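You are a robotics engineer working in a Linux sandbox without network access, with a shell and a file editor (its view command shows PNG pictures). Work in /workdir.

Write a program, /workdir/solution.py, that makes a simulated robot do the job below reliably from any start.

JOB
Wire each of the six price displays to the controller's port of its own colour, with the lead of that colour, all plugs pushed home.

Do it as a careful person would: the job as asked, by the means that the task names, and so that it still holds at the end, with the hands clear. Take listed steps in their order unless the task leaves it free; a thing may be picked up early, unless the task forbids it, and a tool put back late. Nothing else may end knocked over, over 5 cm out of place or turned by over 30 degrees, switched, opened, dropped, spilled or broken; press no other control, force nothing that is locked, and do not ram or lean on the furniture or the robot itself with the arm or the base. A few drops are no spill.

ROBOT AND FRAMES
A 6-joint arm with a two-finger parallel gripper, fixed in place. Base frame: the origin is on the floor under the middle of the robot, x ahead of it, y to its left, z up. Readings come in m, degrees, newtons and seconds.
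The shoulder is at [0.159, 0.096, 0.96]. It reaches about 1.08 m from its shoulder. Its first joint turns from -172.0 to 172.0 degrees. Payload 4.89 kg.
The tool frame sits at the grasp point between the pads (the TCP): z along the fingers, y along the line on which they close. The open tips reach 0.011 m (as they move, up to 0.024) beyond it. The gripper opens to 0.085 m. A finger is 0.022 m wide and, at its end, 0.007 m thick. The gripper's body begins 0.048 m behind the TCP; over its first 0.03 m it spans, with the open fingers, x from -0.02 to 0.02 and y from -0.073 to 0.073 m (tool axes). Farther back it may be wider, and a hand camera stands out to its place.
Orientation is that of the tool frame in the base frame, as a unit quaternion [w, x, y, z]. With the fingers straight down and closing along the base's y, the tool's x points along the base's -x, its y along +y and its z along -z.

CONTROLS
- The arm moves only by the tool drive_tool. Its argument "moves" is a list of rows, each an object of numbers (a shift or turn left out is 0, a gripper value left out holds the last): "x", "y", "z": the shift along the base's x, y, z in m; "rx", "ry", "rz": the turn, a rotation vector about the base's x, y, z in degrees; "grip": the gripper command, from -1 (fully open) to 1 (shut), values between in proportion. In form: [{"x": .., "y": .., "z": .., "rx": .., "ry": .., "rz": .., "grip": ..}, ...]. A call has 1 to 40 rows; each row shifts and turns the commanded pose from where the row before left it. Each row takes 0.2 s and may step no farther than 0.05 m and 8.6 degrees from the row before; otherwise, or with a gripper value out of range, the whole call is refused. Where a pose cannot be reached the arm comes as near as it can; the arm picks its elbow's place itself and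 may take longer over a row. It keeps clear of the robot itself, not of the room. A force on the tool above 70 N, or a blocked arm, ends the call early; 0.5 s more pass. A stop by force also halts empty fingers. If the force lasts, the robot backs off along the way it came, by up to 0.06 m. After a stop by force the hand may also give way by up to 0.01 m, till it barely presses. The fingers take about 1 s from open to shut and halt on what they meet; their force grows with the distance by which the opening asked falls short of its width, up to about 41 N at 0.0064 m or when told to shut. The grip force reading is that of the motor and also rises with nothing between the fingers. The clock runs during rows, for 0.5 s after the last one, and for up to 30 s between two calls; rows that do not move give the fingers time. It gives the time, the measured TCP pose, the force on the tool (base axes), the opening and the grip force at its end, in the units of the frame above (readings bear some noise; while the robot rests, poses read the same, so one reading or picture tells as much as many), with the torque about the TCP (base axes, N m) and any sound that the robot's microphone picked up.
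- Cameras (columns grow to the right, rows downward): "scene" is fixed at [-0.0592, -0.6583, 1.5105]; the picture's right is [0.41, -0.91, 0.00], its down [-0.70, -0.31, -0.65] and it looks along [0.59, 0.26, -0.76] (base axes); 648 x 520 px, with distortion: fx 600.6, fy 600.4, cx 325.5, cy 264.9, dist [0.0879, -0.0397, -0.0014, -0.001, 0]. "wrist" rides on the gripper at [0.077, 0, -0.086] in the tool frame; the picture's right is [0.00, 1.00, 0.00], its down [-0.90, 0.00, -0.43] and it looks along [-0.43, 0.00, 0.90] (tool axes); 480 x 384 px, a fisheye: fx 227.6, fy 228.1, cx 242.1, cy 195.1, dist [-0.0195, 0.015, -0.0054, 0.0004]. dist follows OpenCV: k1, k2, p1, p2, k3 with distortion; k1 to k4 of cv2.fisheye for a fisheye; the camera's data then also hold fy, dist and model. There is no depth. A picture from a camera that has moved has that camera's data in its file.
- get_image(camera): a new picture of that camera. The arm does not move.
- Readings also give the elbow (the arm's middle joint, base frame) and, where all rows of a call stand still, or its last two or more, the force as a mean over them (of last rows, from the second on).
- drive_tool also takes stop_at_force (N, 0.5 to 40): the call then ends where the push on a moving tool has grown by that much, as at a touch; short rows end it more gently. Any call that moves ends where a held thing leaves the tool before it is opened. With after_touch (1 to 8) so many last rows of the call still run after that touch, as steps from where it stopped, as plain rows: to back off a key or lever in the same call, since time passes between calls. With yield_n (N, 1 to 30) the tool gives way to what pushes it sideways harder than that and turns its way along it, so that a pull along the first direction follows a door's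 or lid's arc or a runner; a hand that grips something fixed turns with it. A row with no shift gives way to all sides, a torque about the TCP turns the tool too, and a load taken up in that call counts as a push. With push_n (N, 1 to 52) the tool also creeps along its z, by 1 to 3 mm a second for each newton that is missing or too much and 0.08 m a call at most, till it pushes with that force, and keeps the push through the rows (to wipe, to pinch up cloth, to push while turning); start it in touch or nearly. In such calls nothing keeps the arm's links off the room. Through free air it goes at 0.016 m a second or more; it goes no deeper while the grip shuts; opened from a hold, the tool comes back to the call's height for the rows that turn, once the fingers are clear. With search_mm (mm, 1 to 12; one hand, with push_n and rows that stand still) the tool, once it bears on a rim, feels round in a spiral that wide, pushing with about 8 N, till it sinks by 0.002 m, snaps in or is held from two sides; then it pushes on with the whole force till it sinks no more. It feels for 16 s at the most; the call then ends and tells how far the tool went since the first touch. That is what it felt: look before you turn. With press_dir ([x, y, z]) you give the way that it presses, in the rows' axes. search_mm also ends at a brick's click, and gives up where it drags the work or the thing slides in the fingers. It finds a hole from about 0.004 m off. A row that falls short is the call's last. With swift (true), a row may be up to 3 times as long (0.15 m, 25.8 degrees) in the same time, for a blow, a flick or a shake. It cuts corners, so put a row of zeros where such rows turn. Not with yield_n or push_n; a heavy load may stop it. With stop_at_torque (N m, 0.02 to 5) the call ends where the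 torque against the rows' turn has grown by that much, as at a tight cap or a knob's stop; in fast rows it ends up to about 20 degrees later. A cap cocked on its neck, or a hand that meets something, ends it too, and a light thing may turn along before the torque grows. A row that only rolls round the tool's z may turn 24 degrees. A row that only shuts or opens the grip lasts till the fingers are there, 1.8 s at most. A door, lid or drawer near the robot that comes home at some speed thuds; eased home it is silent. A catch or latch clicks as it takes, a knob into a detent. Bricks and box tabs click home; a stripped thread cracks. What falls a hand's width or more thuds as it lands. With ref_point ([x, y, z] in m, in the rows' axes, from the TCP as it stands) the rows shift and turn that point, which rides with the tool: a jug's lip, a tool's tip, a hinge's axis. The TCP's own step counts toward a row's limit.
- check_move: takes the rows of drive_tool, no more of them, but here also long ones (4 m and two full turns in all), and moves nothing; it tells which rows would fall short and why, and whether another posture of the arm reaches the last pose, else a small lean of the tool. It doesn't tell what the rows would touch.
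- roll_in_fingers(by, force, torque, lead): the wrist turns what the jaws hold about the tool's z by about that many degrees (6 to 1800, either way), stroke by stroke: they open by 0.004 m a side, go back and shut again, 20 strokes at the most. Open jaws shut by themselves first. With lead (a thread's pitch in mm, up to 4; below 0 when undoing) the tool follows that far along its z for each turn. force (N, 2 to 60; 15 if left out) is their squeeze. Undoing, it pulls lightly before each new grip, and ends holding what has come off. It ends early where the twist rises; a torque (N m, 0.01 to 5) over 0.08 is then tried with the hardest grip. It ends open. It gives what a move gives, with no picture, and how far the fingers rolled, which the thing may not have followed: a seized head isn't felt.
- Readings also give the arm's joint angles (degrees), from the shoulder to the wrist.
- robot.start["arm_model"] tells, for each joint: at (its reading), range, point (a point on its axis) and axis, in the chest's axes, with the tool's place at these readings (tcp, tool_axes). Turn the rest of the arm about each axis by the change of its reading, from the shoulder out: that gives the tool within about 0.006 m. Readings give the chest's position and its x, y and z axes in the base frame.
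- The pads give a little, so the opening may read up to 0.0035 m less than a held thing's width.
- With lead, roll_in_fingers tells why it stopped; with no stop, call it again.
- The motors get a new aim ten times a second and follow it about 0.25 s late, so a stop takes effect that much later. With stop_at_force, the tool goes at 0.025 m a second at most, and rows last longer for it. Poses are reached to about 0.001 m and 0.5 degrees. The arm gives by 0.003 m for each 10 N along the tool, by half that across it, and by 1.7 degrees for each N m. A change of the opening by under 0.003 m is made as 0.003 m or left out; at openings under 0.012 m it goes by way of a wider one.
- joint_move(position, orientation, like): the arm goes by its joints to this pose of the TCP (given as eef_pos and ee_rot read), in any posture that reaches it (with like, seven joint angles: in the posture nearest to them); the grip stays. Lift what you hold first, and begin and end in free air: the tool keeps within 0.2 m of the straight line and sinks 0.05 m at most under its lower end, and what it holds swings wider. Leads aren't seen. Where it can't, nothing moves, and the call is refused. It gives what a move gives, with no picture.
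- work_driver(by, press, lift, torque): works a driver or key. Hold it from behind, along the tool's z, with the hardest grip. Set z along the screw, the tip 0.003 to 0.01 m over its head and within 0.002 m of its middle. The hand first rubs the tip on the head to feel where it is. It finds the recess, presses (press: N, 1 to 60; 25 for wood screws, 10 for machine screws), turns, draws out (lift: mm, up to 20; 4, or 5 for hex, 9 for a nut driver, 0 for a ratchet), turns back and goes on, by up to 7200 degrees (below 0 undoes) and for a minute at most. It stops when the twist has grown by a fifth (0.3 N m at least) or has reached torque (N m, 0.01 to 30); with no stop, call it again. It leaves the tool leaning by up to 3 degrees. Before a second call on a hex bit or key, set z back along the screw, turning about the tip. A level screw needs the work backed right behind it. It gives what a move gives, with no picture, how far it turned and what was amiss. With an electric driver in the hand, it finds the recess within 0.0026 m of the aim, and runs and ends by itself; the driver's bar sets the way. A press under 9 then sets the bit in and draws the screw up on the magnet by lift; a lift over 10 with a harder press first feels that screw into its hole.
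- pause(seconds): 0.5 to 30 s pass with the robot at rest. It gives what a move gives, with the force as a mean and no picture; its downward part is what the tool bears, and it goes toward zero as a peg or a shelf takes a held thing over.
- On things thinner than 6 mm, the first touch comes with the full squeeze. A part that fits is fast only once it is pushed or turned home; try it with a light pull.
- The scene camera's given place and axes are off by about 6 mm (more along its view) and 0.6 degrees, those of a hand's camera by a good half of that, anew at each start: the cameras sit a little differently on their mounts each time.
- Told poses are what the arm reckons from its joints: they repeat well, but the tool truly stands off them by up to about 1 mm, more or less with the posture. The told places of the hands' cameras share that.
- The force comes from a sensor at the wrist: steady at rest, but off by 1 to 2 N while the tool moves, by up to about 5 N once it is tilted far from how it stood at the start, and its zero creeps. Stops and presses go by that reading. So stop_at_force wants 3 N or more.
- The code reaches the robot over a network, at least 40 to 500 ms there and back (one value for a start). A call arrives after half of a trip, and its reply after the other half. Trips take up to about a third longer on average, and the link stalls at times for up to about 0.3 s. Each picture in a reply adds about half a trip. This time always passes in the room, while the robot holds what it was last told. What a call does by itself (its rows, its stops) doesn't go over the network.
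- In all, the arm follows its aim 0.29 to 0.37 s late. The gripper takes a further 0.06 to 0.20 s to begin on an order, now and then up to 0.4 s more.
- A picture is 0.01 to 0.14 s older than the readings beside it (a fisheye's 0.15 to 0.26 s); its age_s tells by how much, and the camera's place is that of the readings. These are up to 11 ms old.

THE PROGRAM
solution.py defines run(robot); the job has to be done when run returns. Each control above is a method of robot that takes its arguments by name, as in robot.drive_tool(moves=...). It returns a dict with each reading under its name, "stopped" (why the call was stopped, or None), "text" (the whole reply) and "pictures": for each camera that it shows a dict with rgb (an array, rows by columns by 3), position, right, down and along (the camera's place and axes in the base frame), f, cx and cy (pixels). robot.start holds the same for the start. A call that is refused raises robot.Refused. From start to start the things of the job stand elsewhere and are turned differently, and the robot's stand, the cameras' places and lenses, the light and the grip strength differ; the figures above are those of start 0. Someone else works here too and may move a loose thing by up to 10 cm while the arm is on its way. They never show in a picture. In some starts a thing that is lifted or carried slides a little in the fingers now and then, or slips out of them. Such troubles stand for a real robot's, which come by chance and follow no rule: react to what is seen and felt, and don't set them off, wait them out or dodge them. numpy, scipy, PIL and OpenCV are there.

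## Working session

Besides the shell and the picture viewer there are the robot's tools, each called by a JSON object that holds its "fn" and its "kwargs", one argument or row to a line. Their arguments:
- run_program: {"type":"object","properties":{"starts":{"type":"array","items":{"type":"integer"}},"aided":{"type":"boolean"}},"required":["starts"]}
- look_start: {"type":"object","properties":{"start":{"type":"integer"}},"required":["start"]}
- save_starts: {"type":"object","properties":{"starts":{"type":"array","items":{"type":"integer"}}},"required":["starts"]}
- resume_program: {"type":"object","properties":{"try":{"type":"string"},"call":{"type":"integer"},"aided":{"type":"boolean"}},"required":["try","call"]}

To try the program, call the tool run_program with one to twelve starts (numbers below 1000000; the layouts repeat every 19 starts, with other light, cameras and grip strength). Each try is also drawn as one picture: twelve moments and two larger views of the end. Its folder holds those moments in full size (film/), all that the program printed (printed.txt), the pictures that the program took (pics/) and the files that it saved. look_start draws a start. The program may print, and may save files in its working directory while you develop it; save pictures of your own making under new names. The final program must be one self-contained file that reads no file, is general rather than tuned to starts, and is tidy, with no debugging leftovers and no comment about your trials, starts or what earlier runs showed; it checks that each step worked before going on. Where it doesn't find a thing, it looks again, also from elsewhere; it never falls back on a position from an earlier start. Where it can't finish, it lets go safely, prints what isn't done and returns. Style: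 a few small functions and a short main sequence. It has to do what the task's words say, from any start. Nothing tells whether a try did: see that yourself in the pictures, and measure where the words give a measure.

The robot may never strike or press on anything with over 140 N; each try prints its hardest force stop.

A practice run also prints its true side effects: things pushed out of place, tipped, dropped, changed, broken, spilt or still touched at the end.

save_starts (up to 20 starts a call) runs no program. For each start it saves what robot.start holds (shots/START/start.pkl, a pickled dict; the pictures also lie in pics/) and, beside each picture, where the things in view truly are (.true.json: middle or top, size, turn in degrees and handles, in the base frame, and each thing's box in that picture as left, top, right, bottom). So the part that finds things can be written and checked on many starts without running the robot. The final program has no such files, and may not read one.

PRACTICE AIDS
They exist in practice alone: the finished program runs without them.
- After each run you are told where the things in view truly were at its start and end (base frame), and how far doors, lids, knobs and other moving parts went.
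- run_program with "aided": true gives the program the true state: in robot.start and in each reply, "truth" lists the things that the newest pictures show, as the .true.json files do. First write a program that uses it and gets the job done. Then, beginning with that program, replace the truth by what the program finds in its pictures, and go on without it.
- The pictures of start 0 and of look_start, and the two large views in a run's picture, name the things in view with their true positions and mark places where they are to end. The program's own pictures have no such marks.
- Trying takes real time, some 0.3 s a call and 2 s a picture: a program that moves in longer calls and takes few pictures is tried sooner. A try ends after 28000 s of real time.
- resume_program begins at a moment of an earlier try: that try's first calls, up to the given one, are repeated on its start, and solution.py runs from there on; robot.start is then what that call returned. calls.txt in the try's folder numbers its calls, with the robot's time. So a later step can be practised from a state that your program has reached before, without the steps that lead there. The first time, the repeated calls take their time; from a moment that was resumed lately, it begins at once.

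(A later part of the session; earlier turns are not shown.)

```bash
cd /workdir && wc -l dev/main.py && cat dev/main.py | sed -n 1,420p
```

```text
1121 dev/main.py
"""Wires six price displays to their controller, each with the lead of its own colour.

Lengths are in metres and angles in degrees. Once the rail with the displays and the controller
has been measured, everything is reckoned in the rail's frame: the origin lies amid the
controller's ports, x points into the sockets, y to the left and z up.
"""
from collections import Counter
from copy import copy
from dataclasses import dataclass, replace
from functools import cached_property
from itertools import combinations, islice, permutations, product

import cv2
import numpy as np
from scipy.optimize import least_squares, linear_sum_assignment
from scipy.spatial.transform import Rotation

# Colours, as shares of red, green and blue: the table's, and how the leads differ from it.
WOOD = np.array([0.379, 0.343, 0.278])
TINTS = {"red": (0.190, -0.126, -0.064), "orange": (0.137, -0.021, -0.116),
         "yellow": (0.072, 0.068, -0.140), "green": (-0.162, 0.149, 0.013),
         "blue": (-0.204, -0.045, 0.249), "purple": (-0.055, -0.135, 0.190)}
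COLOURS = list(TINTS)

# The rail: where its sockets lie along it, the table under it, and boxes round its parts.
SOCKETS = ([("round", y) for y in (0.298, 0.224, 0.150, -0.150, -0.224, -0.298)]
           + [("flat", y) for y in (0.085, 0.051, 0.017, -0.017, -0.051, -0.085)])
TABLE = -0.0357
LYING = TABLE + 0.005  # about the height of the things that lie on it
RAIL_BOXES = np.array([[(0.0, -0.108, TABLE), (0.066, 0.108, 0.031)],
                       [(0.0, -0.333, TABLE), (0.066, 0.333, 0.021)],
                       [(0.028, 0.115, TABLE), (0.066, 0.333, 0.090)],
                       [(0.028, -0.333, TABLE), (0.066, -0.115, 0.090)]])

# Where (low and high x, y) a plug may be laid, and where the hand may draw a cord to.
PLUG_ZONE = np.array([(-0.26, -0.34), (-0.075, 0.30)])
TOW_ZONE = np.array([(-0.32, -0.37), (-0.07, 0.32)])

# Poses (x, y, z, attitude) from which the hand's camera measures the rail.
RAIL_VIEWS = [(-0.04, 0.0, 0.07, (0, 20, 0)), (-0.06, 0.0, 0.055, (0, 35, 0)),
              (-0.05, 0.03, 0.08, (45, 10, 0)), (-0.05, 0.2, 0.08, (0, 20, 0)),
              (-0.04, 0.02, 0.08, (0, 10, 25)), (-0.04, -0.02, 0.08, (0, 10, -25)),
              (-0.05, -0.2, 0.08, (0, 20, 0)), (-0.05, -0.03, 0.08, (-45, 10, 0)),
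              (-0.06, 0.0, 0.1, (0, -15, 0))]

# The plugs: a body, the metal pin ahead of it and the cord's sleeve behind it.
WIDTH = {"flat": 0.016, "round": 0.012}
SQUEEZED = {"flat": (0.0148, 0.0168), "round": (0.01095, 0.0127)}  # the opening that holds each
HALF_BODY, PIN, SLEEVE = 0.014, 0.009, 0.009
CORD_LENGTH, CORD_STEP = 0.38, 0.005

# The hand: the pads' half width, how far their tips reach beyond the TCP, and how wide it opens.
HALF_PAD, TIP, OPEN = 0.011, 0.024, 0.085
HAND_DOWN = np.diag([-1.0, 1.0, -1.0])
AHEAD, LEFT, UP = np.eye(3)

# The arm: the wrist's offset to the side, its two links, and how far it may fold and stretch.
ARM_SIDE, ARM_LINK, ARM_TOOL, ARM_NEAR, ARM_REACH = 0.1333, 0.1, 0.242, 0.08, 0.805

SAFE = 0.07  # a height of the TCP at which the fingers clear the sockets and all cords
HIGH = 0.16  # the height from which the table is surveyed
GENTLE = 2.0  # a pull, in newtons, that draws no plug out of its socket


class Trouble(Exception):
    """A step didn't work."""


# ---------------------------------------------------------------- geometry

def attitude(heading, pitch=0.0, roll=0.0):
    """Axes (ahead, left, up) after a turn, a roll about the heading and a lift of the nose."""
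    return Rotation.from_euler("ZXY", [heading, roll, -pitch], degrees=True).as_matrix()


def angles(axes):
    """The heading, pitch and roll that `attitude` turns into these axes."""
    heading, roll, dip = Rotation.from_matrix(axes).as_euler("ZXY", degrees=True)
    return np.array([heading, -dip, roll])


def wrap(angle):
    return (angle + 180) % 360 - 180


def grid(xs, ys, zs):
    """All points with these coordinates, one to a row."""
    return np.stack(np.meshgrid(xs, ys, zs, indexing="ij"), -1).reshape(-1, 3)


def level(heading):
    """Level unit vectors (x, y) for one heading or many."""
    return np.stack([np.cos(np.radians(heading)), np.sin(np.radians(heading))], -1)


def bearing(way):
    return np.degrees(np.arctan2(way[..., 1], way[..., 0]))


def ring(x, radius, count=12):
    turn = np.arange(count) * 2 * np.pi / count
    return np.c_[np.full(count, x), radius * np.cos(turn), radius * np.sin(turn)]


def hits_box(start, rays, box):
    """Which rays from `start` meet the box (its low and its high corner)."""
    ends = [(corner - start).astype(np.float32) / (rays + 1e-9) for corner in box]
    return np.maximum(np.minimum(*ends).max(-1), 0) < np.maximum(*ends).min(-1)


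@dataclass
class Plug:
    colour: str
    kind: str
    pos: np.ndarray
    att: np.ndarray
    misfit: float = 0.0
    view: "View" = None
    cord: np.ndarray = None

    @property
    def name(self):
        return self.colour, self.kind

    @property
    def axes(self):
        return attitude(*self.att)

    def place(self, points):
        return self.pos + np.asarray(points) @ self.axes.T

    def parts(self):
        """Corner points of the body and of the sleeve."""
        if self.kind == "flat":
            body = grid([-1, 1], [-1, 1], [-1, 1]) * [HALF_BODY, 0.0078, 0.0053]
        else:
            body = np.r_[ring(-HALF_BODY, 0.006), ring(HALF_BODY, 0.006)]
        sleeve = np.r_[ring(-HALF_BODY, 0.004, 8), ring(-HALF_BODY - SLEEVE, 0.0027, 8)]
        return self.place(body), self.place(sleeve)


# ---------------------------------------------------------------- pictures

def colour_shift(rgb):
    """For each pixel, how its shares of red, green and blue differ from the table's."""
    smooth = cv2.GaussianBlur(rgb.astype(np.float32), (0, 0), 0.7) + 3
    shares = smooth / smooth.sum(-1, keepdims=True)
    sample = shares[::4, ::4].reshape(-1, 3)
    wooden = sample[np.linalg.norm(sample - WOOD, axis=1) < 0.04]
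    return shares - (np.median(wooden, 0) if len(wooden) > 100 else WOOD).astype(np.float32)


class View:
    """A picture with its camera, placed in the frame (x, y, z, heading) and with its mount's
    error (a shift and a rotation vector, in the camera's axes) put right."""

    def __init__(self, picture, frame=np.zeros(4), mount=np.zeros(6)):
        self.picture = picture
        axes = np.c_[picture["right"], picture["down"], picture["along"]]
        back = attitude(frame[3]).T
        self.pos = back @ (picture["position"] + axes @ mount[:3] - frame[:3])
        self.axes = back @ axes @ Rotation.from_rotvec(mount[3:], degrees=True).as_matrix()
        self.focal = np.array([picture["f"], picture.get("fy", picture["f"])])
        self.centre = np.array([picture["cx"], picture["cy"]])
        self.fisheye = picture.get("model") == "fisheye"
        self.dist = np.array(picture.get("dist", np.zeros(5)), float)
        self.blind = np.zeros(picture["rgb"].shape[:2], np.float32)

    @cached_property
    def colours(self):
        """For each pixel and each of the six colours, how surely (0 to 1) the pixel shows it."""
        rgb, tints = self.picture["rgb"], np.array(list(TINTS.values()), np.float32)
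        size = np.linalg.norm(tints, axis=1)
        along = colour_shift(rgb) @ (tints.T / size)
        nearest = (along == along.max(-1, keepdims=True)) & (rgb.sum(-1, keepdims=True) > 66)
        return np.clip((along / size - 0.33) / 0.24, 0, 1) * nearest

    @cached_property
    def bare(self):
        """The pixels that show the bare table."""
        return np.linalg.norm(colour_shift(self.picture["rgb"]), axis=-1) < 0.06

    def within(self, origin, axes):
        """The same view, for points that are given in another frame."""
        view = copy(self)
        view.pos, view.axes = (self.pos - origin) @ axes, axes.T @ self.axes
        return view

    def project(self, points):
        x, y, z = np.moveaxis((np.asarray(points) - self.pos) @ self.axes, -1, 0)
        k = self.dist
        if self.fisheye:
            r = np.hypot(x, y) + 1e-12
            t = np.arctan2(r, z)
            scale = t * np.polyval([*k[3::-1], 1], t * t) / r
            u, v = x * scale, y * scale
        else:
            x, y = np.clip(np.array([x, y]) / np.maximum(z, 1e-6), -1.2, 1.2)
            r2 = x * x + y * y
            scale = np.polyval([k[4], k[1], k[0], 1], r2)
            u = x * scale + 2 * k[2] * x * y + k[3] * (r2 + 2 * x * x)
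            v = y * scale + 2 * k[3] * x * y + k[2] * (r2 + 2 * y * y)
        return np.stack([u, v], -1) * self.focal + self.centre

    def rays(self, pixels):
        """Unit directions in which these pixels look."""
        lens = np.c_[np.r_[np.diag(self.focal), [[0, 0]]], [*self.centre, 1]]
        undistort = cv2.fisheye.undistortPoints if self.fisheye else cv2.undistortPoints
        flat = undistort(np.asarray(pixels, float).reshape(-1, 1, 2), lens, self.dist)[:, 0]
        rays = np.c_[flat, np.ones(len(flat))] @ self.axes.T
        return rays / np.linalg.norm(rays, axis=1, keepdims=True)

    def sample(self, layers, points, outside=0.0):
        """The picture's layers at the places where these points (rows by columns) show."""
        pixels = self.project(points).astype(np.float32)
        return np.dstack([cv2.remap(layer, pixels, None, cv2.INTER_LINEAR, borderValue=outside)
                          for layer in cv2.split(layers.astype(np.float32))]).squeeze()

    def block(self, boxes, origin=np.zeros(3), axes=np.eye(3)):
        """Marks as blind what these boxes hide, and the lens's dark rim."""
        rows, columns = self.blind.shape
        pixels = np.mgrid[0:columns:2, 0:rows:2].T.reshape(-1, 2) + 0.5
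        hidden = np.linalg.norm((pixels - self.centre) / self.focal, axis=1) > 1.0
        rays = (self.rays(pixels) @ axes).astype(np.float32)
        for box in boxes:
            hidden |= hits_box((self.pos - origin) @ axes, rays, box)
        hidden = cv2.resize(hidden.reshape(-1, (columns + 1) // 2).astype(np.float32),
                            (columns, rows))
        self.blind = np.maximum(self.blind, cv2.dilate(hidden, np.ones((3, 3))))


# ---------------------------------------------------------------- finding plugs

def depth_in(view, parts, pixels):
    """How far (in pixels) each pixel lies inside the outline of the convex parts."""
    depths = []
    for part in parts:
        hull = cv2.convexHull(view.project(part).astype(np.float32))[:, 0].astype(float)
        edges = np.roll(hull, -1, 0) - hull
        inward = edges[:, ::-1] * [-1, 1] / (np.linalg.norm(edges, axis=1, keepdims=True) + 1e-9)
        depths.append((pixels @ inward.T - (hull * inward).sum(1)).min(1))
    return np.max(depths, 0)


def patch(view, plug, margin):
    """The pixels on the plug and round it, which of them show its colour and which could."""
    margin *= view.focal[0] / np.linalg.norm(plug.pos - view.pos)
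    body = plug.parts()[:1]
    corners, limit = view.project(body[0]), np.array(view.blind.shape[::-1]) - 1
    low, high = np.clip([corners.min(0) - margin, corners.max(0) + margin], 0, limit).astype(int)
    pixels = np.mgrid[low[0]:high[0] + 1, low[1]:high[1] + 1].reshape(2, -1).T
    pixels = pixels[depth_in(view, body, pixels) > -margin]
    colours, blind = view.colours[pixels[:, 1], pixels[:, 0]], view.blind[pixels[:, 1], pixels[:, 0]]
    own = colours[:, COLOURS.index(plug.colour)]
    return pixels, own, (1 - blind) * (1 - 0.8 * (colours.sum(1) - own))


def fit_plug(views, plug, slack, blur=0.0):
    """Fits the plug's outline to the views. `slack` tells how far it may be off along its own
    axes and in heading, pitch and roll, and `blur` by how many pixels its edge may be shifted.
    The misfit is a share of the plug's area."""
    slack = np.array(slack, float)
    free = slack > 0
    patches = [(view, *patch(view, plug, 0.005)) for view in views]

    def moved(x):
        change = np.zeros(6)
        change[free] = x[1:] * slack[free]
        return replace(plug, pos=plug.place(change[:3]), att=plug.att + change[3:])

    def outlines(x):
        parts = moved(x).parts()
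        return [0.5 + 0.5 * np.tanh(1.3 * (depth_in(view, parts, pixels) + blur * np.tanh(x[0])))
                for view, pixels, *_ in patches]

    def errors(x):
        return np.concatenate([(inside - own) * seen for inside, (*_, own, seen)
                               in zip(outlines(x), patches)] + [1.5 * x])

    def slopes(x):
        here = errors(x)
        return np.array([(errors(x + step) - here) / 0.02 for step in 0.02 * np.eye(len(x))]).T

    fit = least_squares(errors, np.zeros(free.sum() + 1), slopes, max_nfev=15, xtol=1e-3, ftol=1e-3)
    area = sum(inside.sum() for inside in outlines(fit.x)) + 1
    shown = sum((inside * own * seen).sum()
                for inside, (*_, own, seen) in zip(outlines(fit.x), patches))
    misfit = min(2 * fit.cost / (shown + 1), 1.0) + max(0.0, 0.6 - shown / area)
    return replace(moved(fit.x), misfit=misfit)


def plug_templates():
    """Weights that pick out a plug with its cord, from above at 1 mm a pixel, for every 10 degrees."""
    offsets = grid(np.arange(-32, 33), np.arange(-32, 33), [0])
    templates = []
    for heading in range(0, 360, 10):
        x, y, _ = (offsets @ attitude(heading)).T
        y = abs(y)
        zones = [(0.7, (abs(x) < 13) & (y < 5)), (0.3, (x < -14) & (x > -29) & (y < 1.6)),
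                 (-0.4, (abs(x) < 13) & (y > 11) & (y < 15)),
                 (-0.4, (x > 17) & (x < 25) & (y < 6)),
                 (-0.4, (x < -18) & (x > -27) & (y > 5) & (y < 9))]
        weights = sum(weight * zone / zone.sum() for weight, zone in zones)
        templates.append(weights.reshape(65, 65).astype(np.float32))
    return templates


TEMPLATES = plug_templates()


class Table:
    """The colours on the table, from above at 1 mm a cell, pieced together from several views.
    What lies beyond the bare stretch at its sides and behind it is left out."""
    CORNER, SIZE = np.array([-0.40, -0.48]), (460, 960)

    def __init__(self, views):
        xs, ys = (low + 0.001 * np.arange(size) for low, size in zip(self.CORNER, self.SIZE))
        self.cells = grid(xs, ys, [LYING]).reshape(*self.SIZE, 3)
        far = np.array([np.linalg.norm(self.cells - view.pos, axis=-1)
                        + view.sample(view.blind, self.cells, 1.0) for view in views])
        self.views, self.source, self.blind = views, far.argmin(0), far.min(0) > 0.9
        layers = sum(view.sample(np.dstack([view.colours, view.bare]), self.cells)
                     * ((self.source == k) & ~self.blind)[..., None] for k, view in enumerate(views))
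        self.colours, self.bare = layers[..., :-1], layers[..., -1] > 0.5
        rows = self.bare.mean(1) > 0.5
        columns = np.flatnonzero(self.bare[rows].sum(0) > 0.8 * rows.sum())
        if len(columns):
            self.colours[:rows.argmax()] = self.colours[:, :columns[0]] = 0
            self.colours[:, columns[-1]:] = 0

    def index(self, points):
        """The cells in which these points lie, as an index."""
        cells = np.rint((np.asarray(points)[..., :2] - self.CORNER) * 1000).astype(int)
        return tuple(np.moveaxis(np.clip(cells, 0, np.array(self.SIZE) - 1), -1, 0))

    def seen_at(self, point):
        """Where (x, y) a point that may be above the table shows."""
        camera = self.views[self.source[self.index(point)]].pos
        return (camera + (point - camera) * (LYING - camera[2]) / (point[2] - camera[2]))[:2]

    def layer(self, colour):
        return np.ascontiguousarray(self.colours[..., COLOURS.index(colour)])


def trace_cord(table, plug):
    """Points along the plug's cord from its sleeve on, followed under other cords too."""
    own = table.layer(plug.colour)
    hidden = np.maximum(0.5 * (table.colours.sum(-1) - own), 0.3 * table.blind)
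    shown = cv2.GaussianBlur(np.maximum(own, hidden), (0, 0), 0.8)
    turns = np.array([-26, -14, -6, 0, 6, 14, 26])
    paths = table.seen_at(plug.place((-HALF_BODY - SLEEVE, 0, 0)))[None, None]
    headings, scores = plug.att[:1] + 180, np.zeros(1)
    for _ in range(int(CORD_LENGTH / CORD_STEP)):
        parents = np.repeat(np.arange(len(paths)), len(turns))
        headings = (headings[:, None] + turns).ravel()
        ends = paths[parents, -1] + CORD_STEP * level(headings)
        scores = (scores[:, None] - (turns / 45) ** 2).ravel() + shown[table.index(ends)]
        order = np.argsort(-scores)
        keys = np.rint(np.c_[ends / 0.002, headings / 12])[order] @ (1e6, 1e3, 1)
        keep = order[np.sort(np.unique(keys, return_index=True)[1])[:120]]
        paths = np.concatenate([paths[parents[keep]], ends[keep, None]], 1)
        headings, scores = headings[keep], scores[keep]
    return paths[0]


def cordless(table, plug):
    """How little (0 to 1) the first stretch of the plug's cord looks like a thin cord."""
    own, points = table.layer(plug.colour), plug.cord[1:25]
    side = 0.005 * level(bearing(plug.cord[2:26] - plug.cord[:24]) + 90)
    beside = np.minimum(own[table.index(points + side)], own[table.index(points - side)])
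    return 1 - np.clip(np.mean(own[table.index(points)] - beside) / 0.6, 0, 1)


def plug_spots(table, colour):
    """Cells and headings at which a plug of this colour may lie, the likeliest first."""
    scores = np.array([cv2.filter2D(table.layer(colour), -1, weights) for weights in TEMPLATES])
    best = scores.max(0)
    while best.max() > 0.25:
        row, column = np.unravel_index(best.argmax(), best.shape)
        cv2.circle(best, (int(column), int(row)), 10, 0, -1)
        yield (row, column), wrap(10.0 * scores[:, row, column].argmax())


def find_plugs(table, colour, kinds):
    """The likeliest places of these plugs of a lead; the misfit tells how doubtful each is."""
    options, chosen = [], []
    for cell, heading in islice(plug_spots(table, colour), 10):
        view = table.views[table.source[cell]]
        fits = [fit_plug([view], Plug(colour, kind, table.cells[cell] + 0.0007 * UP,
                                      np.array([heading, 0, 0]), view=view),
                         (0.005, 0.005, 0, 15, 0, 0)) for kind in kinds]
        likeliest = min(fits, key=lambda fit: fit.misfit)
        if any(np.linalg.norm(likeliest.pos - option[0].pos) < 0.009 for option in options):
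            continue
        likeliest.cord = trace_cord(table, likeliest)
        doubt = 0.5 * cordless(table, likeliest)
        options.append([replace(fit, misfit=fit.misfit + doubt, cord=likeliest.cord) for fit in fits])
        pairs = linear_sum_assignment([[np.tanh(3 * fit.misfit) for fit in fits] for fits in options])
        chosen = [options[row][column] for row, column in zip(*pairs)]
        if sum(plug.misfit < 0.12 for plug in chosen) == len(kinds):
            break
    return chosen


def far_end(table, twin, kind):
    """A guess at a hidden plug: it lies where the cord from its twin ends."""
    cord = trace_cord(table, twin)[::-1]
    heading = bearing(cord[0] - cord[2])
    pos = np.r_[cord[0] + (HALF_BODY + SLEEVE) * level(heading), LYING]
    return Plug(twin.colour, kind, pos, np.array([heading, 0, 0]), 1.0, table.views[0], cord)


def loose_plugs(table, colour, wired):
    """Those plugs of a lead that aren't wired, as they are seen or else guessed."""
    kinds = [kind for kind in WIDTH if (colour, kind) not in wired]
    found = sorted(find_plugs(table, colour, kinds), key=lambda plug: plug.misfit)
    known = [plug for plug in [*wired.values(), *found] if plug.colour == colour]
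    plugs = {plug.kind: plug for plug in found if plug.misfit < 0.55 or plug is known[0]}
    return [plugs.get(kind) or far_end(table, known[0], kind) for kind in kinds if known]
```

```bash
cd /workdir && cat dev/main.py | sed -n 420,860p
```

```text
# ---------------------------------------------------------------- the hand

def hand_shell():
    """Points on the outside of the nearly shut hand and of its camera, in its own frame."""
    heights = np.arange(-TIP, 0.12, 0.008)
    long = np.interp(heights, (0.0, 0.022, 0.06, 0.078), (0.011, 0.014, 0.02, 0.042))
    wide = np.interp(heights, (0.005, 0.022, 0.06), (0.02, 0.045, 0.068))
    edge = np.linspace(-1, 1, 7)
    return np.concatenate([grid(x * edge[::3], y * edge, [z]) for x, y, z in zip(long, wide, heights)]
                          + [grid((-0.097, -0.077, -0.055), (-0.02, 0, 0.02), (0.068, 0.09, 0.11))])


SHELL = hand_shell()


class Hand:
    """The robot's hand in the rail's frame. At the attitude (0, 0, 0) its fingers point down,
    with the camera behind them."""

    def __init__(self, robot):
        self.robot, self.reply = robot, robot.start
        self.frame, self.mount = np.zeros(4), np.zeros(6)
        self.base = np.add(robot.start["chest position"], robot.start["arm_model"]["point"][0])
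        self.wired, self.heard = {}, ""
        self.idle_force, self.pull_limit, self.snagged = np.zeros(3), GENTLE, False

    @property
    def pos(self):
        return (self.reply["eef_pos"] - self.frame[:3]) @ attitude(self.frame[3])

    @property
    def axes(self):
        tool = Rotation.from_quat(np.roll(self.reply["ee_rot"], -1)).as_matrix()
        return attitude(self.frame[3]).T @ tool @ HAND_DOWN

    @property
    def att(self):
        """The attitude, with the heading counted as far round as the wrist is wound."""
        heading, pitch, roll = angles(self.axes)
        wound = self.reply["joint angles"][0] - self.reply["joint angles"][-1] - self.frame[3]
        return np.array([wound + wrap(heading - wound), pitch, roll])

    @property
    def opening(self):
        return self.reply["opening"]

    @property
    def force(self):
        return self.reply["force"] @ attitude(self.frame[3])

    @property
    def boxes(self):
        """Boxes round the rail's parts and the plugs that are wired."""
        size = np.array([(-HALF_BODY - SLEEVE, -0.009, -0.007), (HALF_BODY, 0.009, 0.007)])
        return np.array([*RAIL_BOXES, *(seat.pos + size for seat in self.wired.values())])

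    def fits(self, pos, att):
        """Whether the hand reaches this pose and stays out of the boxes and from under them."""
        points, boxes = (pos + SHELL @ attitude(*att).T)[:, None], self.boxes
        inside = (points > boxes[:, 0] - (0.002, 0.002, 1)) & (points < boxes[:, 1] + 0.002)
        return not inside.all(-1).any() and self.reaches(pos, att)

    def reaches(self, pos, att):
        """Whether the arm is long enough for this pose, and the wrist can wind that far."""
        turn = attitude(self.frame[3])
        up = turn @ attitude(*att)[:, 2]
        wrist = self.frame[:3] + turn @ pos + ARM_TOOL * up - self.base
        swing = bearing(wrist) - np.degrees(np.arcsin(min(1.0, ARM_SIDE / np.hypot(*wrist[:2]))))
        out, side, _ = attitude(swing).T
        link = np.cross(side, up)
        joint = wrist - ARM_LINK * link / np.linalg.norm(link)
        return (ARM_NEAR < joint @ out and np.hypot(joint @ out, joint[2]) < ARM_REACH
                and abs(swing - att[0] - self.frame[3]) < 168)

    def drive(self, rows, **options):
        self.reply = self.robot.drive_tool(moves=rows, **options)
        self.heard += f" {self.reply.get('heard') or ''}"

    def move(self, pos, att=None, step=0.04, **options):
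        """Goes straight to the pose, and tells whether it got there."""
        turn, start, axes = attitude(self.frame[3]), self.att, self.axes
        way, change = turn @ (pos - self.pos), np.zeros(3) if att is None else att - start
        count = int(max(min(np.linalg.norm(way) / step, 38), np.linalg.norm(change) / 7.5)) + 1
        rows, gone = [], np.zeros(3)
        for share in np.linspace(0, 1, count + 1)[1:]:
            shift = np.round(share * way - gone, 4)
            spin = Rotation.from_matrix(attitude(*(start + share * change)) @ axes.T)
            spin = np.round(turn @ spin.as_rotvec(degrees=True), 1)
            axes = Rotation.from_rotvec(spin @ turn, degrees=True).as_matrix() @ axes
            gone += shift
            rows.append(dict(zip(("x", "y", "z", "rx", "ry", "rz"), np.r_[shift, spin].tolist())))
        rows.append({})
        for first in range(0, len(rows), 40):
            self.drive(rows[first:first + 40], **options)
            if self.reply["stopped"]:
                break
        return np.linalg.norm(pos - self.pos) < 0.003

    def ease(self, pos, att=None, stride=0.01):
        """Goes to the pose stride by stride, and tells whether it got there. Where a cord begins
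        to pull, it goes back two strides instead."""
        start, goal = np.r_[self.pos, self.att], np.r_[pos, self.att if att is None else att]
        count = max(np.linalg.norm((goal - start)[:3]) / stride, abs(goal - start)[3:].max() / 15)
        poses = np.linspace(start, goal, int(count) + 2)
        for k, pose in enumerate(poses[1:]):
            self.move(*np.split(pose, 2), stop_at_force=self.pull_limit + 2.5)
            pull = self.force - self.idle_force
            if self.reply["stopped"] or np.linalg.norm(pull) > self.pull_limit:
                self.move(*np.split(poses[max(k - 1, 0)], 2), stop_at_force=self.pull_limit + 2.5)
                self.snagged = True
                return False
            self.idle_force += 0.1 * np.clip(pull, -0.7, 0.7)
        return np.linalg.norm(pos - self.pos) < 0.003

    def travel(self, pos, att):
        """Goes to a pose over the things on the table, rising first if it has to."""
        if self.pos[2] < SAFE - 0.025:
            self.move(np.r_[self.pos[:2], SAFE])
        self.move(pos, att)

    def grip(self, opening):
        self.drive([{"grip": float(np.clip(1 - 2 * opening / OPEN, -1, 1))}])

    def photo(self):
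        return self.robot.get_image(camera="wrist")["pictures"]["wrist"]

    def look(self):
        """A view from the hand, with what the rail and the fingers hide marked as blind."""
        view = View(self.photo(), self.frame, self.mount)
        self.idle_force += 0.1 * (self.force - self.idle_force)
        half = self.opening / 2
        view.block(self.boxes)
        view.block(np.array([[(-0.011, half, -TIP), (0.011, half + 0.008, 0.02)],
                             [(-0.011, -half - 0.008, -TIP), (0.011, -half, 0.02)],
                             [(-0.02, -0.075, 0.02), (0.02, 0.075, 0.08)]]), self.pos, self.axes)
        return view

    def look_from(self, pos, att=(0, 0, 0)):
        """A view from this pose, or from as near to it as the arm reaches."""
        pos = np.array(pos, float)
        home = (self.base - self.frame[:3]) @ attitude(self.frame[3])
        for _ in range(30):
            if not self.reaches(pos, att):
                pos[:2] += 0.01 * (home - pos)[:2] / np.linalg.norm((home - pos)[:2])
        self.travel(pos, att)
        return self.look()


# ---------------------------------------------------------------- measuring the rail

def colour_patches():
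    """For each socket, points on the coloured patches over it and round it."""
    spread = {"round": (0.020, 0.020, -0.005), "flat": (0.006, 0.030, 0.010)}
    return np.array([[(x, y + side * spread[kind][0], z) for side in (-1, 1)
                      for x, z in ((0.014, spread[kind][1]), (0.0, spread[kind][2]))]
                     for kind, y in SOCKETS])


def rail_guesses(view):
    """Frames (x, y, z, heading) in which two thick patches of colour would be two displays."""
    spots = []
    for layer in np.moveaxis(view.colours > 0.5, -1, 0):
        thick = cv2.morphologyEx(layer.astype(np.uint8), cv2.MORPH_OPEN, np.ones((5, 5)))
        _, _, stats, centres = cv2.connectedComponentsWithStats(thick)
        spots += list(centres[1:][np.argsort(-stats[1:, cv2.CC_STAT_AREA])[:4]])
    rays = [ray / -ray[2] for ray in view.rays(spots) if ray[2] < -0.2] if spots else []
    displays = [y for kind, y in SOCKETS if kind == "round"]
    guesses = []
    for (left, right), (high, low) in product(permutations(rays, 2), combinations(displays, 2)):
        span = np.linalg.norm(left - right) + 1e-9
        along = (left - right) / span
        ahead = np.array([along[1], -along[0], 0])
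        origin = view.pos + left * (high - low) / span - high * along - 0.01 * ahead - 0.015 * UP
        if origin @ ahead > 0 and np.hypot(*origin[:2]) < 1.2 and 0.4 < origin[2] < 1.2:
            guesses.append([*origin, bearing(ahead)])
    return np.array(guesses)


def spot_rail(picture):
    """The rail's frame, roughly, from the twelve patches of colour; None if they don't show."""
    view, patches = View(picture), colour_patches()
    layers = [cv2.GaussianBlur(view.colours[..., k], (0, 0), 1.5) for k in range(6)]

    def score(frames):
        turns = Rotation.from_euler("z", frames[:, 3:], degrees=True).as_matrix()
        points = frames[:, None, :3] + patches.reshape(-1, 3) @ turns.transpose(0, 2, 1)
        pixels = view.project(points).astype(np.float32)
        shown = np.stack([cv2.remap(layer, pixels, None, cv2.INTER_LINEAR) for layer in layers])
        return shown.reshape(6, len(frames), 2, 6, -1).mean(-1).max(-1).sum((0, 2))

    frames = rail_guesses(view)
    if len(frames) == 0:
        return None
    rng = np.random.default_rng(0)
    for spread in (1, 1, 1, 1, 0.5, 0.5, 0.5):
        best = frames[np.argsort(-score(frames))[:50]]
        steps = rng.normal(size=(1500, 5)) * spread * [0.005, 0.005, 0.003, 1.5, 0.02]
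        trials = best[rng.integers(len(best), size=len(steps))] + steps[:, :4]
        trials[:, :3] += steps[:, 4:] * (trials[:, :3] - view.pos)
        frames = np.r_[best, trials]
    return best.mean(0) if score(best.mean(0, keepdims=True))[0] > 7 else None


def find_hole(view, kind, y, reach):
    """The pixel that shows the middle of a socket's hole, sought within `reach`; or None."""
    way = y * LEFT - view.pos
    column, row = view.project(y * LEFT) - view.centre
    in_sight = -180 < row < 25 and np.hypot(column, row) < 215 or abs(column) < 55 > abs(row + 20) / 2.5
    if not in_sight or not 0.4 * np.linalg.norm(way) < way[0] or np.linalg.norm(way) > 0.28:
        return None
    step, half = 0.00025, np.array((36, 22) if kind == "flat" else (24, 24))
    across, up = step * np.mgrid[-half[0]:half[0] + 1, -half[1]:half[1] + 1]
    rim = (abs(across) > 0.0068) | (abs(up) > 0.003) if kind == "flat" else np.hypot(across, up) > 0.0032
    ys, zs = (step * np.arange(-size, size + 1) for size in half + int(reach / step))
    face = grid([0], y + ys, zs).reshape(len(ys), len(zs), 3)
    match = cv2.matchTemplate(view.sample(view.picture["rgb"].max(-1), face),
                              cv2.GaussianBlur(rim.astype(np.float32), (0, 0), 3),
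                              cv2.TM_CCOEFF_NORMED)
    best = np.array(np.unravel_index(match.argmax(), match.shape))
    return view.project(face[tuple(best + half)]) if match.max() > 0.7 else None


def fit_rail(pictures, frame):
    """The rail's frame and the error of the camera's mount, from the holes in the pictures."""
    state = np.r_[frame, np.zeros(6)]
    for reach in (0.012, 0.005, 0.002):
        holes = [(picture, y, find_hole(View(picture, state[:4], state[4:]), kind, y, reach))
                 for picture in pictures for kind, y in SOCKETS]
        holes = [hole for hole in holes if hole[2] is not None]
        if len(holes) < 25:
            raise Trouble("the sockets don't show")

        def errors(x):
            views = {id(picture): View(picture, x[:4], x[4:]) for picture in pictures}
            return np.concatenate([views[id(picture)].project(y * LEFT) - pixel
                                   for picture, y, pixel in holes] + [x[4:7] * 100, x[7:]])

        fit = least_squares(errors, state, loss="soft_l1", f_scale=0.4, x_scale="jac")
        state = fit.x
    if np.median(abs(fit.fun)) > 0.6:
        raise Trouble("the sockets don't fit the rail")
    return state[:4], state[4:]


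def read_seats(views):
    """Each plug as it is to sit, by colour and kind, from the colours round the sockets."""
    patches = colour_patches()
    votes = sum(view.sample(view.colours, patches).sum(1) for view in views)
    seats = {}
    for group in (slice(0, 6), slice(6, 12)):
        _, colours = linear_sum_assignment(votes[group], maximize=True)
        for (kind, y), k in zip(SOCKETS[group], colours):
            seats[COLOURS[k], kind] = Plug(COLOURS[k], kind, np.array([-HALF_BODY, y, 0]), np.zeros(3))
    return seats


def search_rail(hand):
    """The rail's rough frame, from the scene camera or else from the hand's, swung round."""
    frame = spot_rail(hand.robot.start["pictures"]["scene"])
    for swing in (-45, -75, -15, 15, 45, 75):
        if frame is None:
            hand.frame = np.zeros(4)
            hand.move(hand.base + attitude(swing) @ (0.5, 0, 0.2), (swing, 10, 0))
            frame = spot_rail(hand.photo())
    if frame is None:
        raise Trouble("the rail isn't in sight")
    return frame


def measure_rail(hand):
    """Sets the hand's frame to the rail's, corrects the camera's mount and gives the seats."""
    hand.frame = search_rail(hand)
    hand.move(np.array([-0.1, 0, max(hand.pos[2], 0.22)]), (0, 10, 0))
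    for height in (0.17, 0.13, 0.21, 0.15):
        hand.move(np.array([-0.09, 0, height]), (0, 10, 0))
        frame = spot_rail(hand.photo())
        if frame is not None:
            hand.frame = frame
            break
    else:
        raise Trouble("the rail doesn't show from above")
    pictures = []
    for *pos, att in RAIL_VIEWS:
        hand.move(np.array(pos), att)
        pictures.append(hand.photo())
    hand.frame, hand.mount = fit_rail(pictures, hand.frame)
    return read_seats([View(picture, hand.frame, hand.mount) for picture in pictures])


# ---------------------------------------------------------------- planning

def plan_grip(hand, point, headings, gap):
    """A pose that puts the pads' front edge over `point` and their tips `gap` above the table,
    as upright as can be; None if the hand doesn't fit there."""
    for pitch, heading, turns in product((5, 9, 14, 20, 26), headings, (0, -360, 360)):
        att = np.array([wrap(heading) + turns, pitch, 0])
        axes = attitude(*att)
        pos = np.r_[point[:2], TABLE + gap + 2 * HALF_PAD * axes[2, 0]] - axes @ (HALF_PAD, 0, -TIP)
        if hand.reaches(pos + 0.05 * UP, att) and hand.fits(pos, att):
            return pos, att
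    return None


def crowding(view, plug):
    """How much of other leads (in square millimetres) lies on the plug, and how much of any
    lies beside it, where the pads would go."""
    anything = view.colours.sum(-1) * (1 - view.blind)
    others = anything * (view.colours[..., COLOURS.index(plug.colour)] == 0)
    for part in plug.parts():
        hull = cv2.convexHull(np.rint(view.project(part)).astype(np.int32))
        cv2.fillConvexPoly(anything, hull, 0)
        cv2.polylines(anything, [hull], True, 0, 3)
    half = 500 * WIDTH[plug.kind]
    lanes = np.arange(half + 1, half + 11.5)
    top = grid(np.arange(-14, 14), np.arange(1.5 - half, half - 1), [5]) / 1000
    sides = grid(np.arange(-14, 12), np.r_[lanes, -lanes], [-2]) / 1000
    return (view.sample(others, plug.place(top)[None]).sum(),
            view.sample(anything, plug.place(sides)[None]).sum())


def plug_grip(hand, plug, view):
    """The pose for taking the plug by its sides, above the cords if any lie beside it; None if
    it can't be taken where it lies."""
    on_top, beside = crowding(view, plug)
    if on_top > 15 or beside > 160 or plug.misfit > 0.3:
        return None
    return plan_grip(hand, plug.place((HALF_BODY - 0.004, 0, 0)), plug.att[:1],
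                     0.0042 if beside > 10 else 0.0006)


def next_lead(table, plugs, seats):
    """The colour to wire next, such that few leads are drawn from under others, and few plugs
    end under wired cords."""
    colours = sorted({plug.colour for plug in plugs})
    harm = Counter()
    for colour, plug in product(colours, plugs):
        ends = np.array([seats[colour, kind].place((-0.04, 0, 0))[:2] for kind in WIDTH])
        depth = np.sqrt(0.17 ** 2 - (ends[0, 1] - ends[1, 1]) ** 2 / 4)
        loop = np.linspace(ends, ends.mean(0) - (depth, 0), 20).reshape(-1, 2)
        gap = np.linalg.norm(loop - plug.pos[:2], axis=1).min()
        harm[colour, plug.colour] += np.exp(-(gap / 0.035) ** 2)
        line = np.linspace(plug.cord[:38], plug.cord[1:39], 5, endpoint=False)
        body = plug.place(grid(np.arange(-23, 14) / 1000, [0], [0]))
        lying_on = sum(table.layer(colour)[table.index(points)].sum() for points in (line, body))
        harm[plug.colour, colour] += min(lying_on / 4, 2.0)
    return min(permutations(colours),
               key=lambda order: sum(harm[pair] for pair in combinations(order, 2)))[0]


def free_room(table, plug):
    """For each cell, how far it is (up to 3 cm) from all but the plug and its own near cord."""
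    line = np.array(table.index(np.r_[[plug.place((HALF_BODY, 0, 0))[:2]], plug.cord[:25]]))
    near = cv2.polylines(np.zeros(table.SIZE, np.uint8), [line[::-1].T.astype(np.int32)], False, 1, 24)
    others = table.colours.sum(-1) - table.layer(plug.colour) > 0.3
    free = table.bare | (near > 0) & ~others & ~table.blind
    return np.minimum(cv2.distanceTransform(free.astype(np.uint8), cv2.DIST_L2, 3) / 1000, 0.03)


def cord_grips(hand, table, plug, rng):
    """Places on the plug's cord that the hand can take, the best first: each as its cost, the
    number of its point and the hand's pose."""
    own, anything = table.layer(plug.colour), table.colours.sum(-1) + table.blind
    lanes = grid(np.arange(-14, 15), np.r_[-16:-3, 4:17], [0]) / 1000
    places = []
    for k in range(2, 56):
        heading = bearing(plug.cord[k - 2] - plug.cord[k + 2])
        clutter = anything[table.index(plug.cord[k] + (lanes @ attitude(heading).T)[:, :2])].sum()
        missing = 1 - own[table.index(plug.cord[k - 2:k + 3])].mean()
        places.append((clutter / 15 + 8 * missing + k / 12 + rng.random(), k, heading))
    for cost, k, heading in sorted(places):
        for way in (heading, heading + 180):
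            grip = plan_grip(hand, plug.cord[k] + HALF_PAD * level(way), [way], 0.0002)
            if grip:
                yield cost, k, grip
                break


def tow_costs(table, plug, k, ends, room):
    """For drawing the cord's point k to each of the ends: where the plug would come to lie, its
    heading there, and a cost that is low for a short pull along the cord onto free room."""
    way, leash = ends - plug.cord[k], HALF_BODY + SLEEVE + k * CORD_STEP
    places, path = np.tile(plug.pos[:2], (len(ends), 1)), np.linspace(plug.cord[k], ends, 20)
    for point in path:
        span = np.linalg.norm(places - point, axis=1, keepdims=True)
        places = point + (places - point) * np.minimum(1, leash / span)
    headings, lengths = bearing(places - ends), np.linalg.norm(way, axis=1)
    free = np.mean([room[table.index(places + x * level(headings))] for x in (-0.015, 0, 0.015)], 0)
    others = cv2.blur(table.colours.sum(-1) - table.layer(plug.colour), (25, 25))
    costs = (-150 * free + lengths * (8 + 60 * others[table.index(path)].mean(0))
             + abs(wrap(bearing(way) - bearing(plug.cord[k] - plug.pos[:2]))) / 45
             + 15 * np.maximum(np.linalg.norm(ends - plug.cord[k + 16], axis=1) - 0.08, 0)
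             + 100 * np.maximum(0.04 - np.linalg.norm(places - plug.pos[:2], axis=1), 0))
    return places, headings, costs


def plan_tow(hand, table, plug, rng):
    """The hand's pose for taking the plug's cord, and the place to draw it to."""
    room, plans = free_room(table, plug), []
    courses, lengths = (part.ravel() for part in np.mgrid[0:360:10, 0.03:0.2:0.01])
    for cost, k, (pos, att) in islice(cord_grips(hand, table, plug, rng), 12):
        ways = lengths[:, None] * level(courses)
        places, headings, costs = tow_costs(table, plug, k, plug.cord[k] + ways, room)
        costs += cost + rng.random(len(costs)) + 5 * ~inside(places, PLUG_ZONE)
        allowed = inside(plug.cord[k] + ways, TOW_ZONE)
        for twin in (seat for seat in hand.wired.values() if seat.colour == plug.colour):
            allowed &= (np.linalg.norm(plug.cord[k] + ways - twin.place((-0.04, 0, 0))[:2], axis=1)
                        < CORD_LENGTH - k * CORD_STEP - 0.04)
        plans += [(costs[j], pos, att, np.r_[ways[j], 0], places[j], headings[j])
                  for j in np.flatnonzero(allowed)]
    for _, pos, att, way, place, heading in sorted(plans, key=lambda plan: plan[0])[:300]:
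        if (all(hand.fits(pos + share * way, att) for share in (0.5, 1))
                and plan_grip(hand, place + 0.02 * level(heading), [heading], 0.001)):
            return pos, att, pos + way
    raise Trouble("its cord can't be taken either")


def inside(points, zone):
    return np.all((points > zone[0]) & (points < zone[1]), axis=-1)


# ---------------------------------------------------------------- handling

def look_along(hand, x, ys, z, att=(0, 0, 0)):
    """Views from a row of places along the rail, beginning at the nearer end."""
    ys = sorted(ys, reverse=bool(hand.pos[1] > 0))
    return [hand.look_from((x, y, z), att) for y in ys]


def survey(hand):
    return Table(look_along(hand, -0.105, (0.25, 0.08, -0.09, -0.26), HIGH, (0, -10, 0)))


def close_on(hand, pos, att):
    """Lowers the fingers gently to the pose, or onto a cord just above it, and shuts them."""
    hand.move(pos + 0.05 * UP, att)
    if hand.ease(pos + 0.015 * UP, att, 0.02):
        hand.move(pos, att, step=0.004, stop_at_force=3.5)
    if hand.pos[2] > max(pos[2] + 0.002, TABLE + TIP + 0.0066):
        raise Trouble("the fingers came down on something")
```

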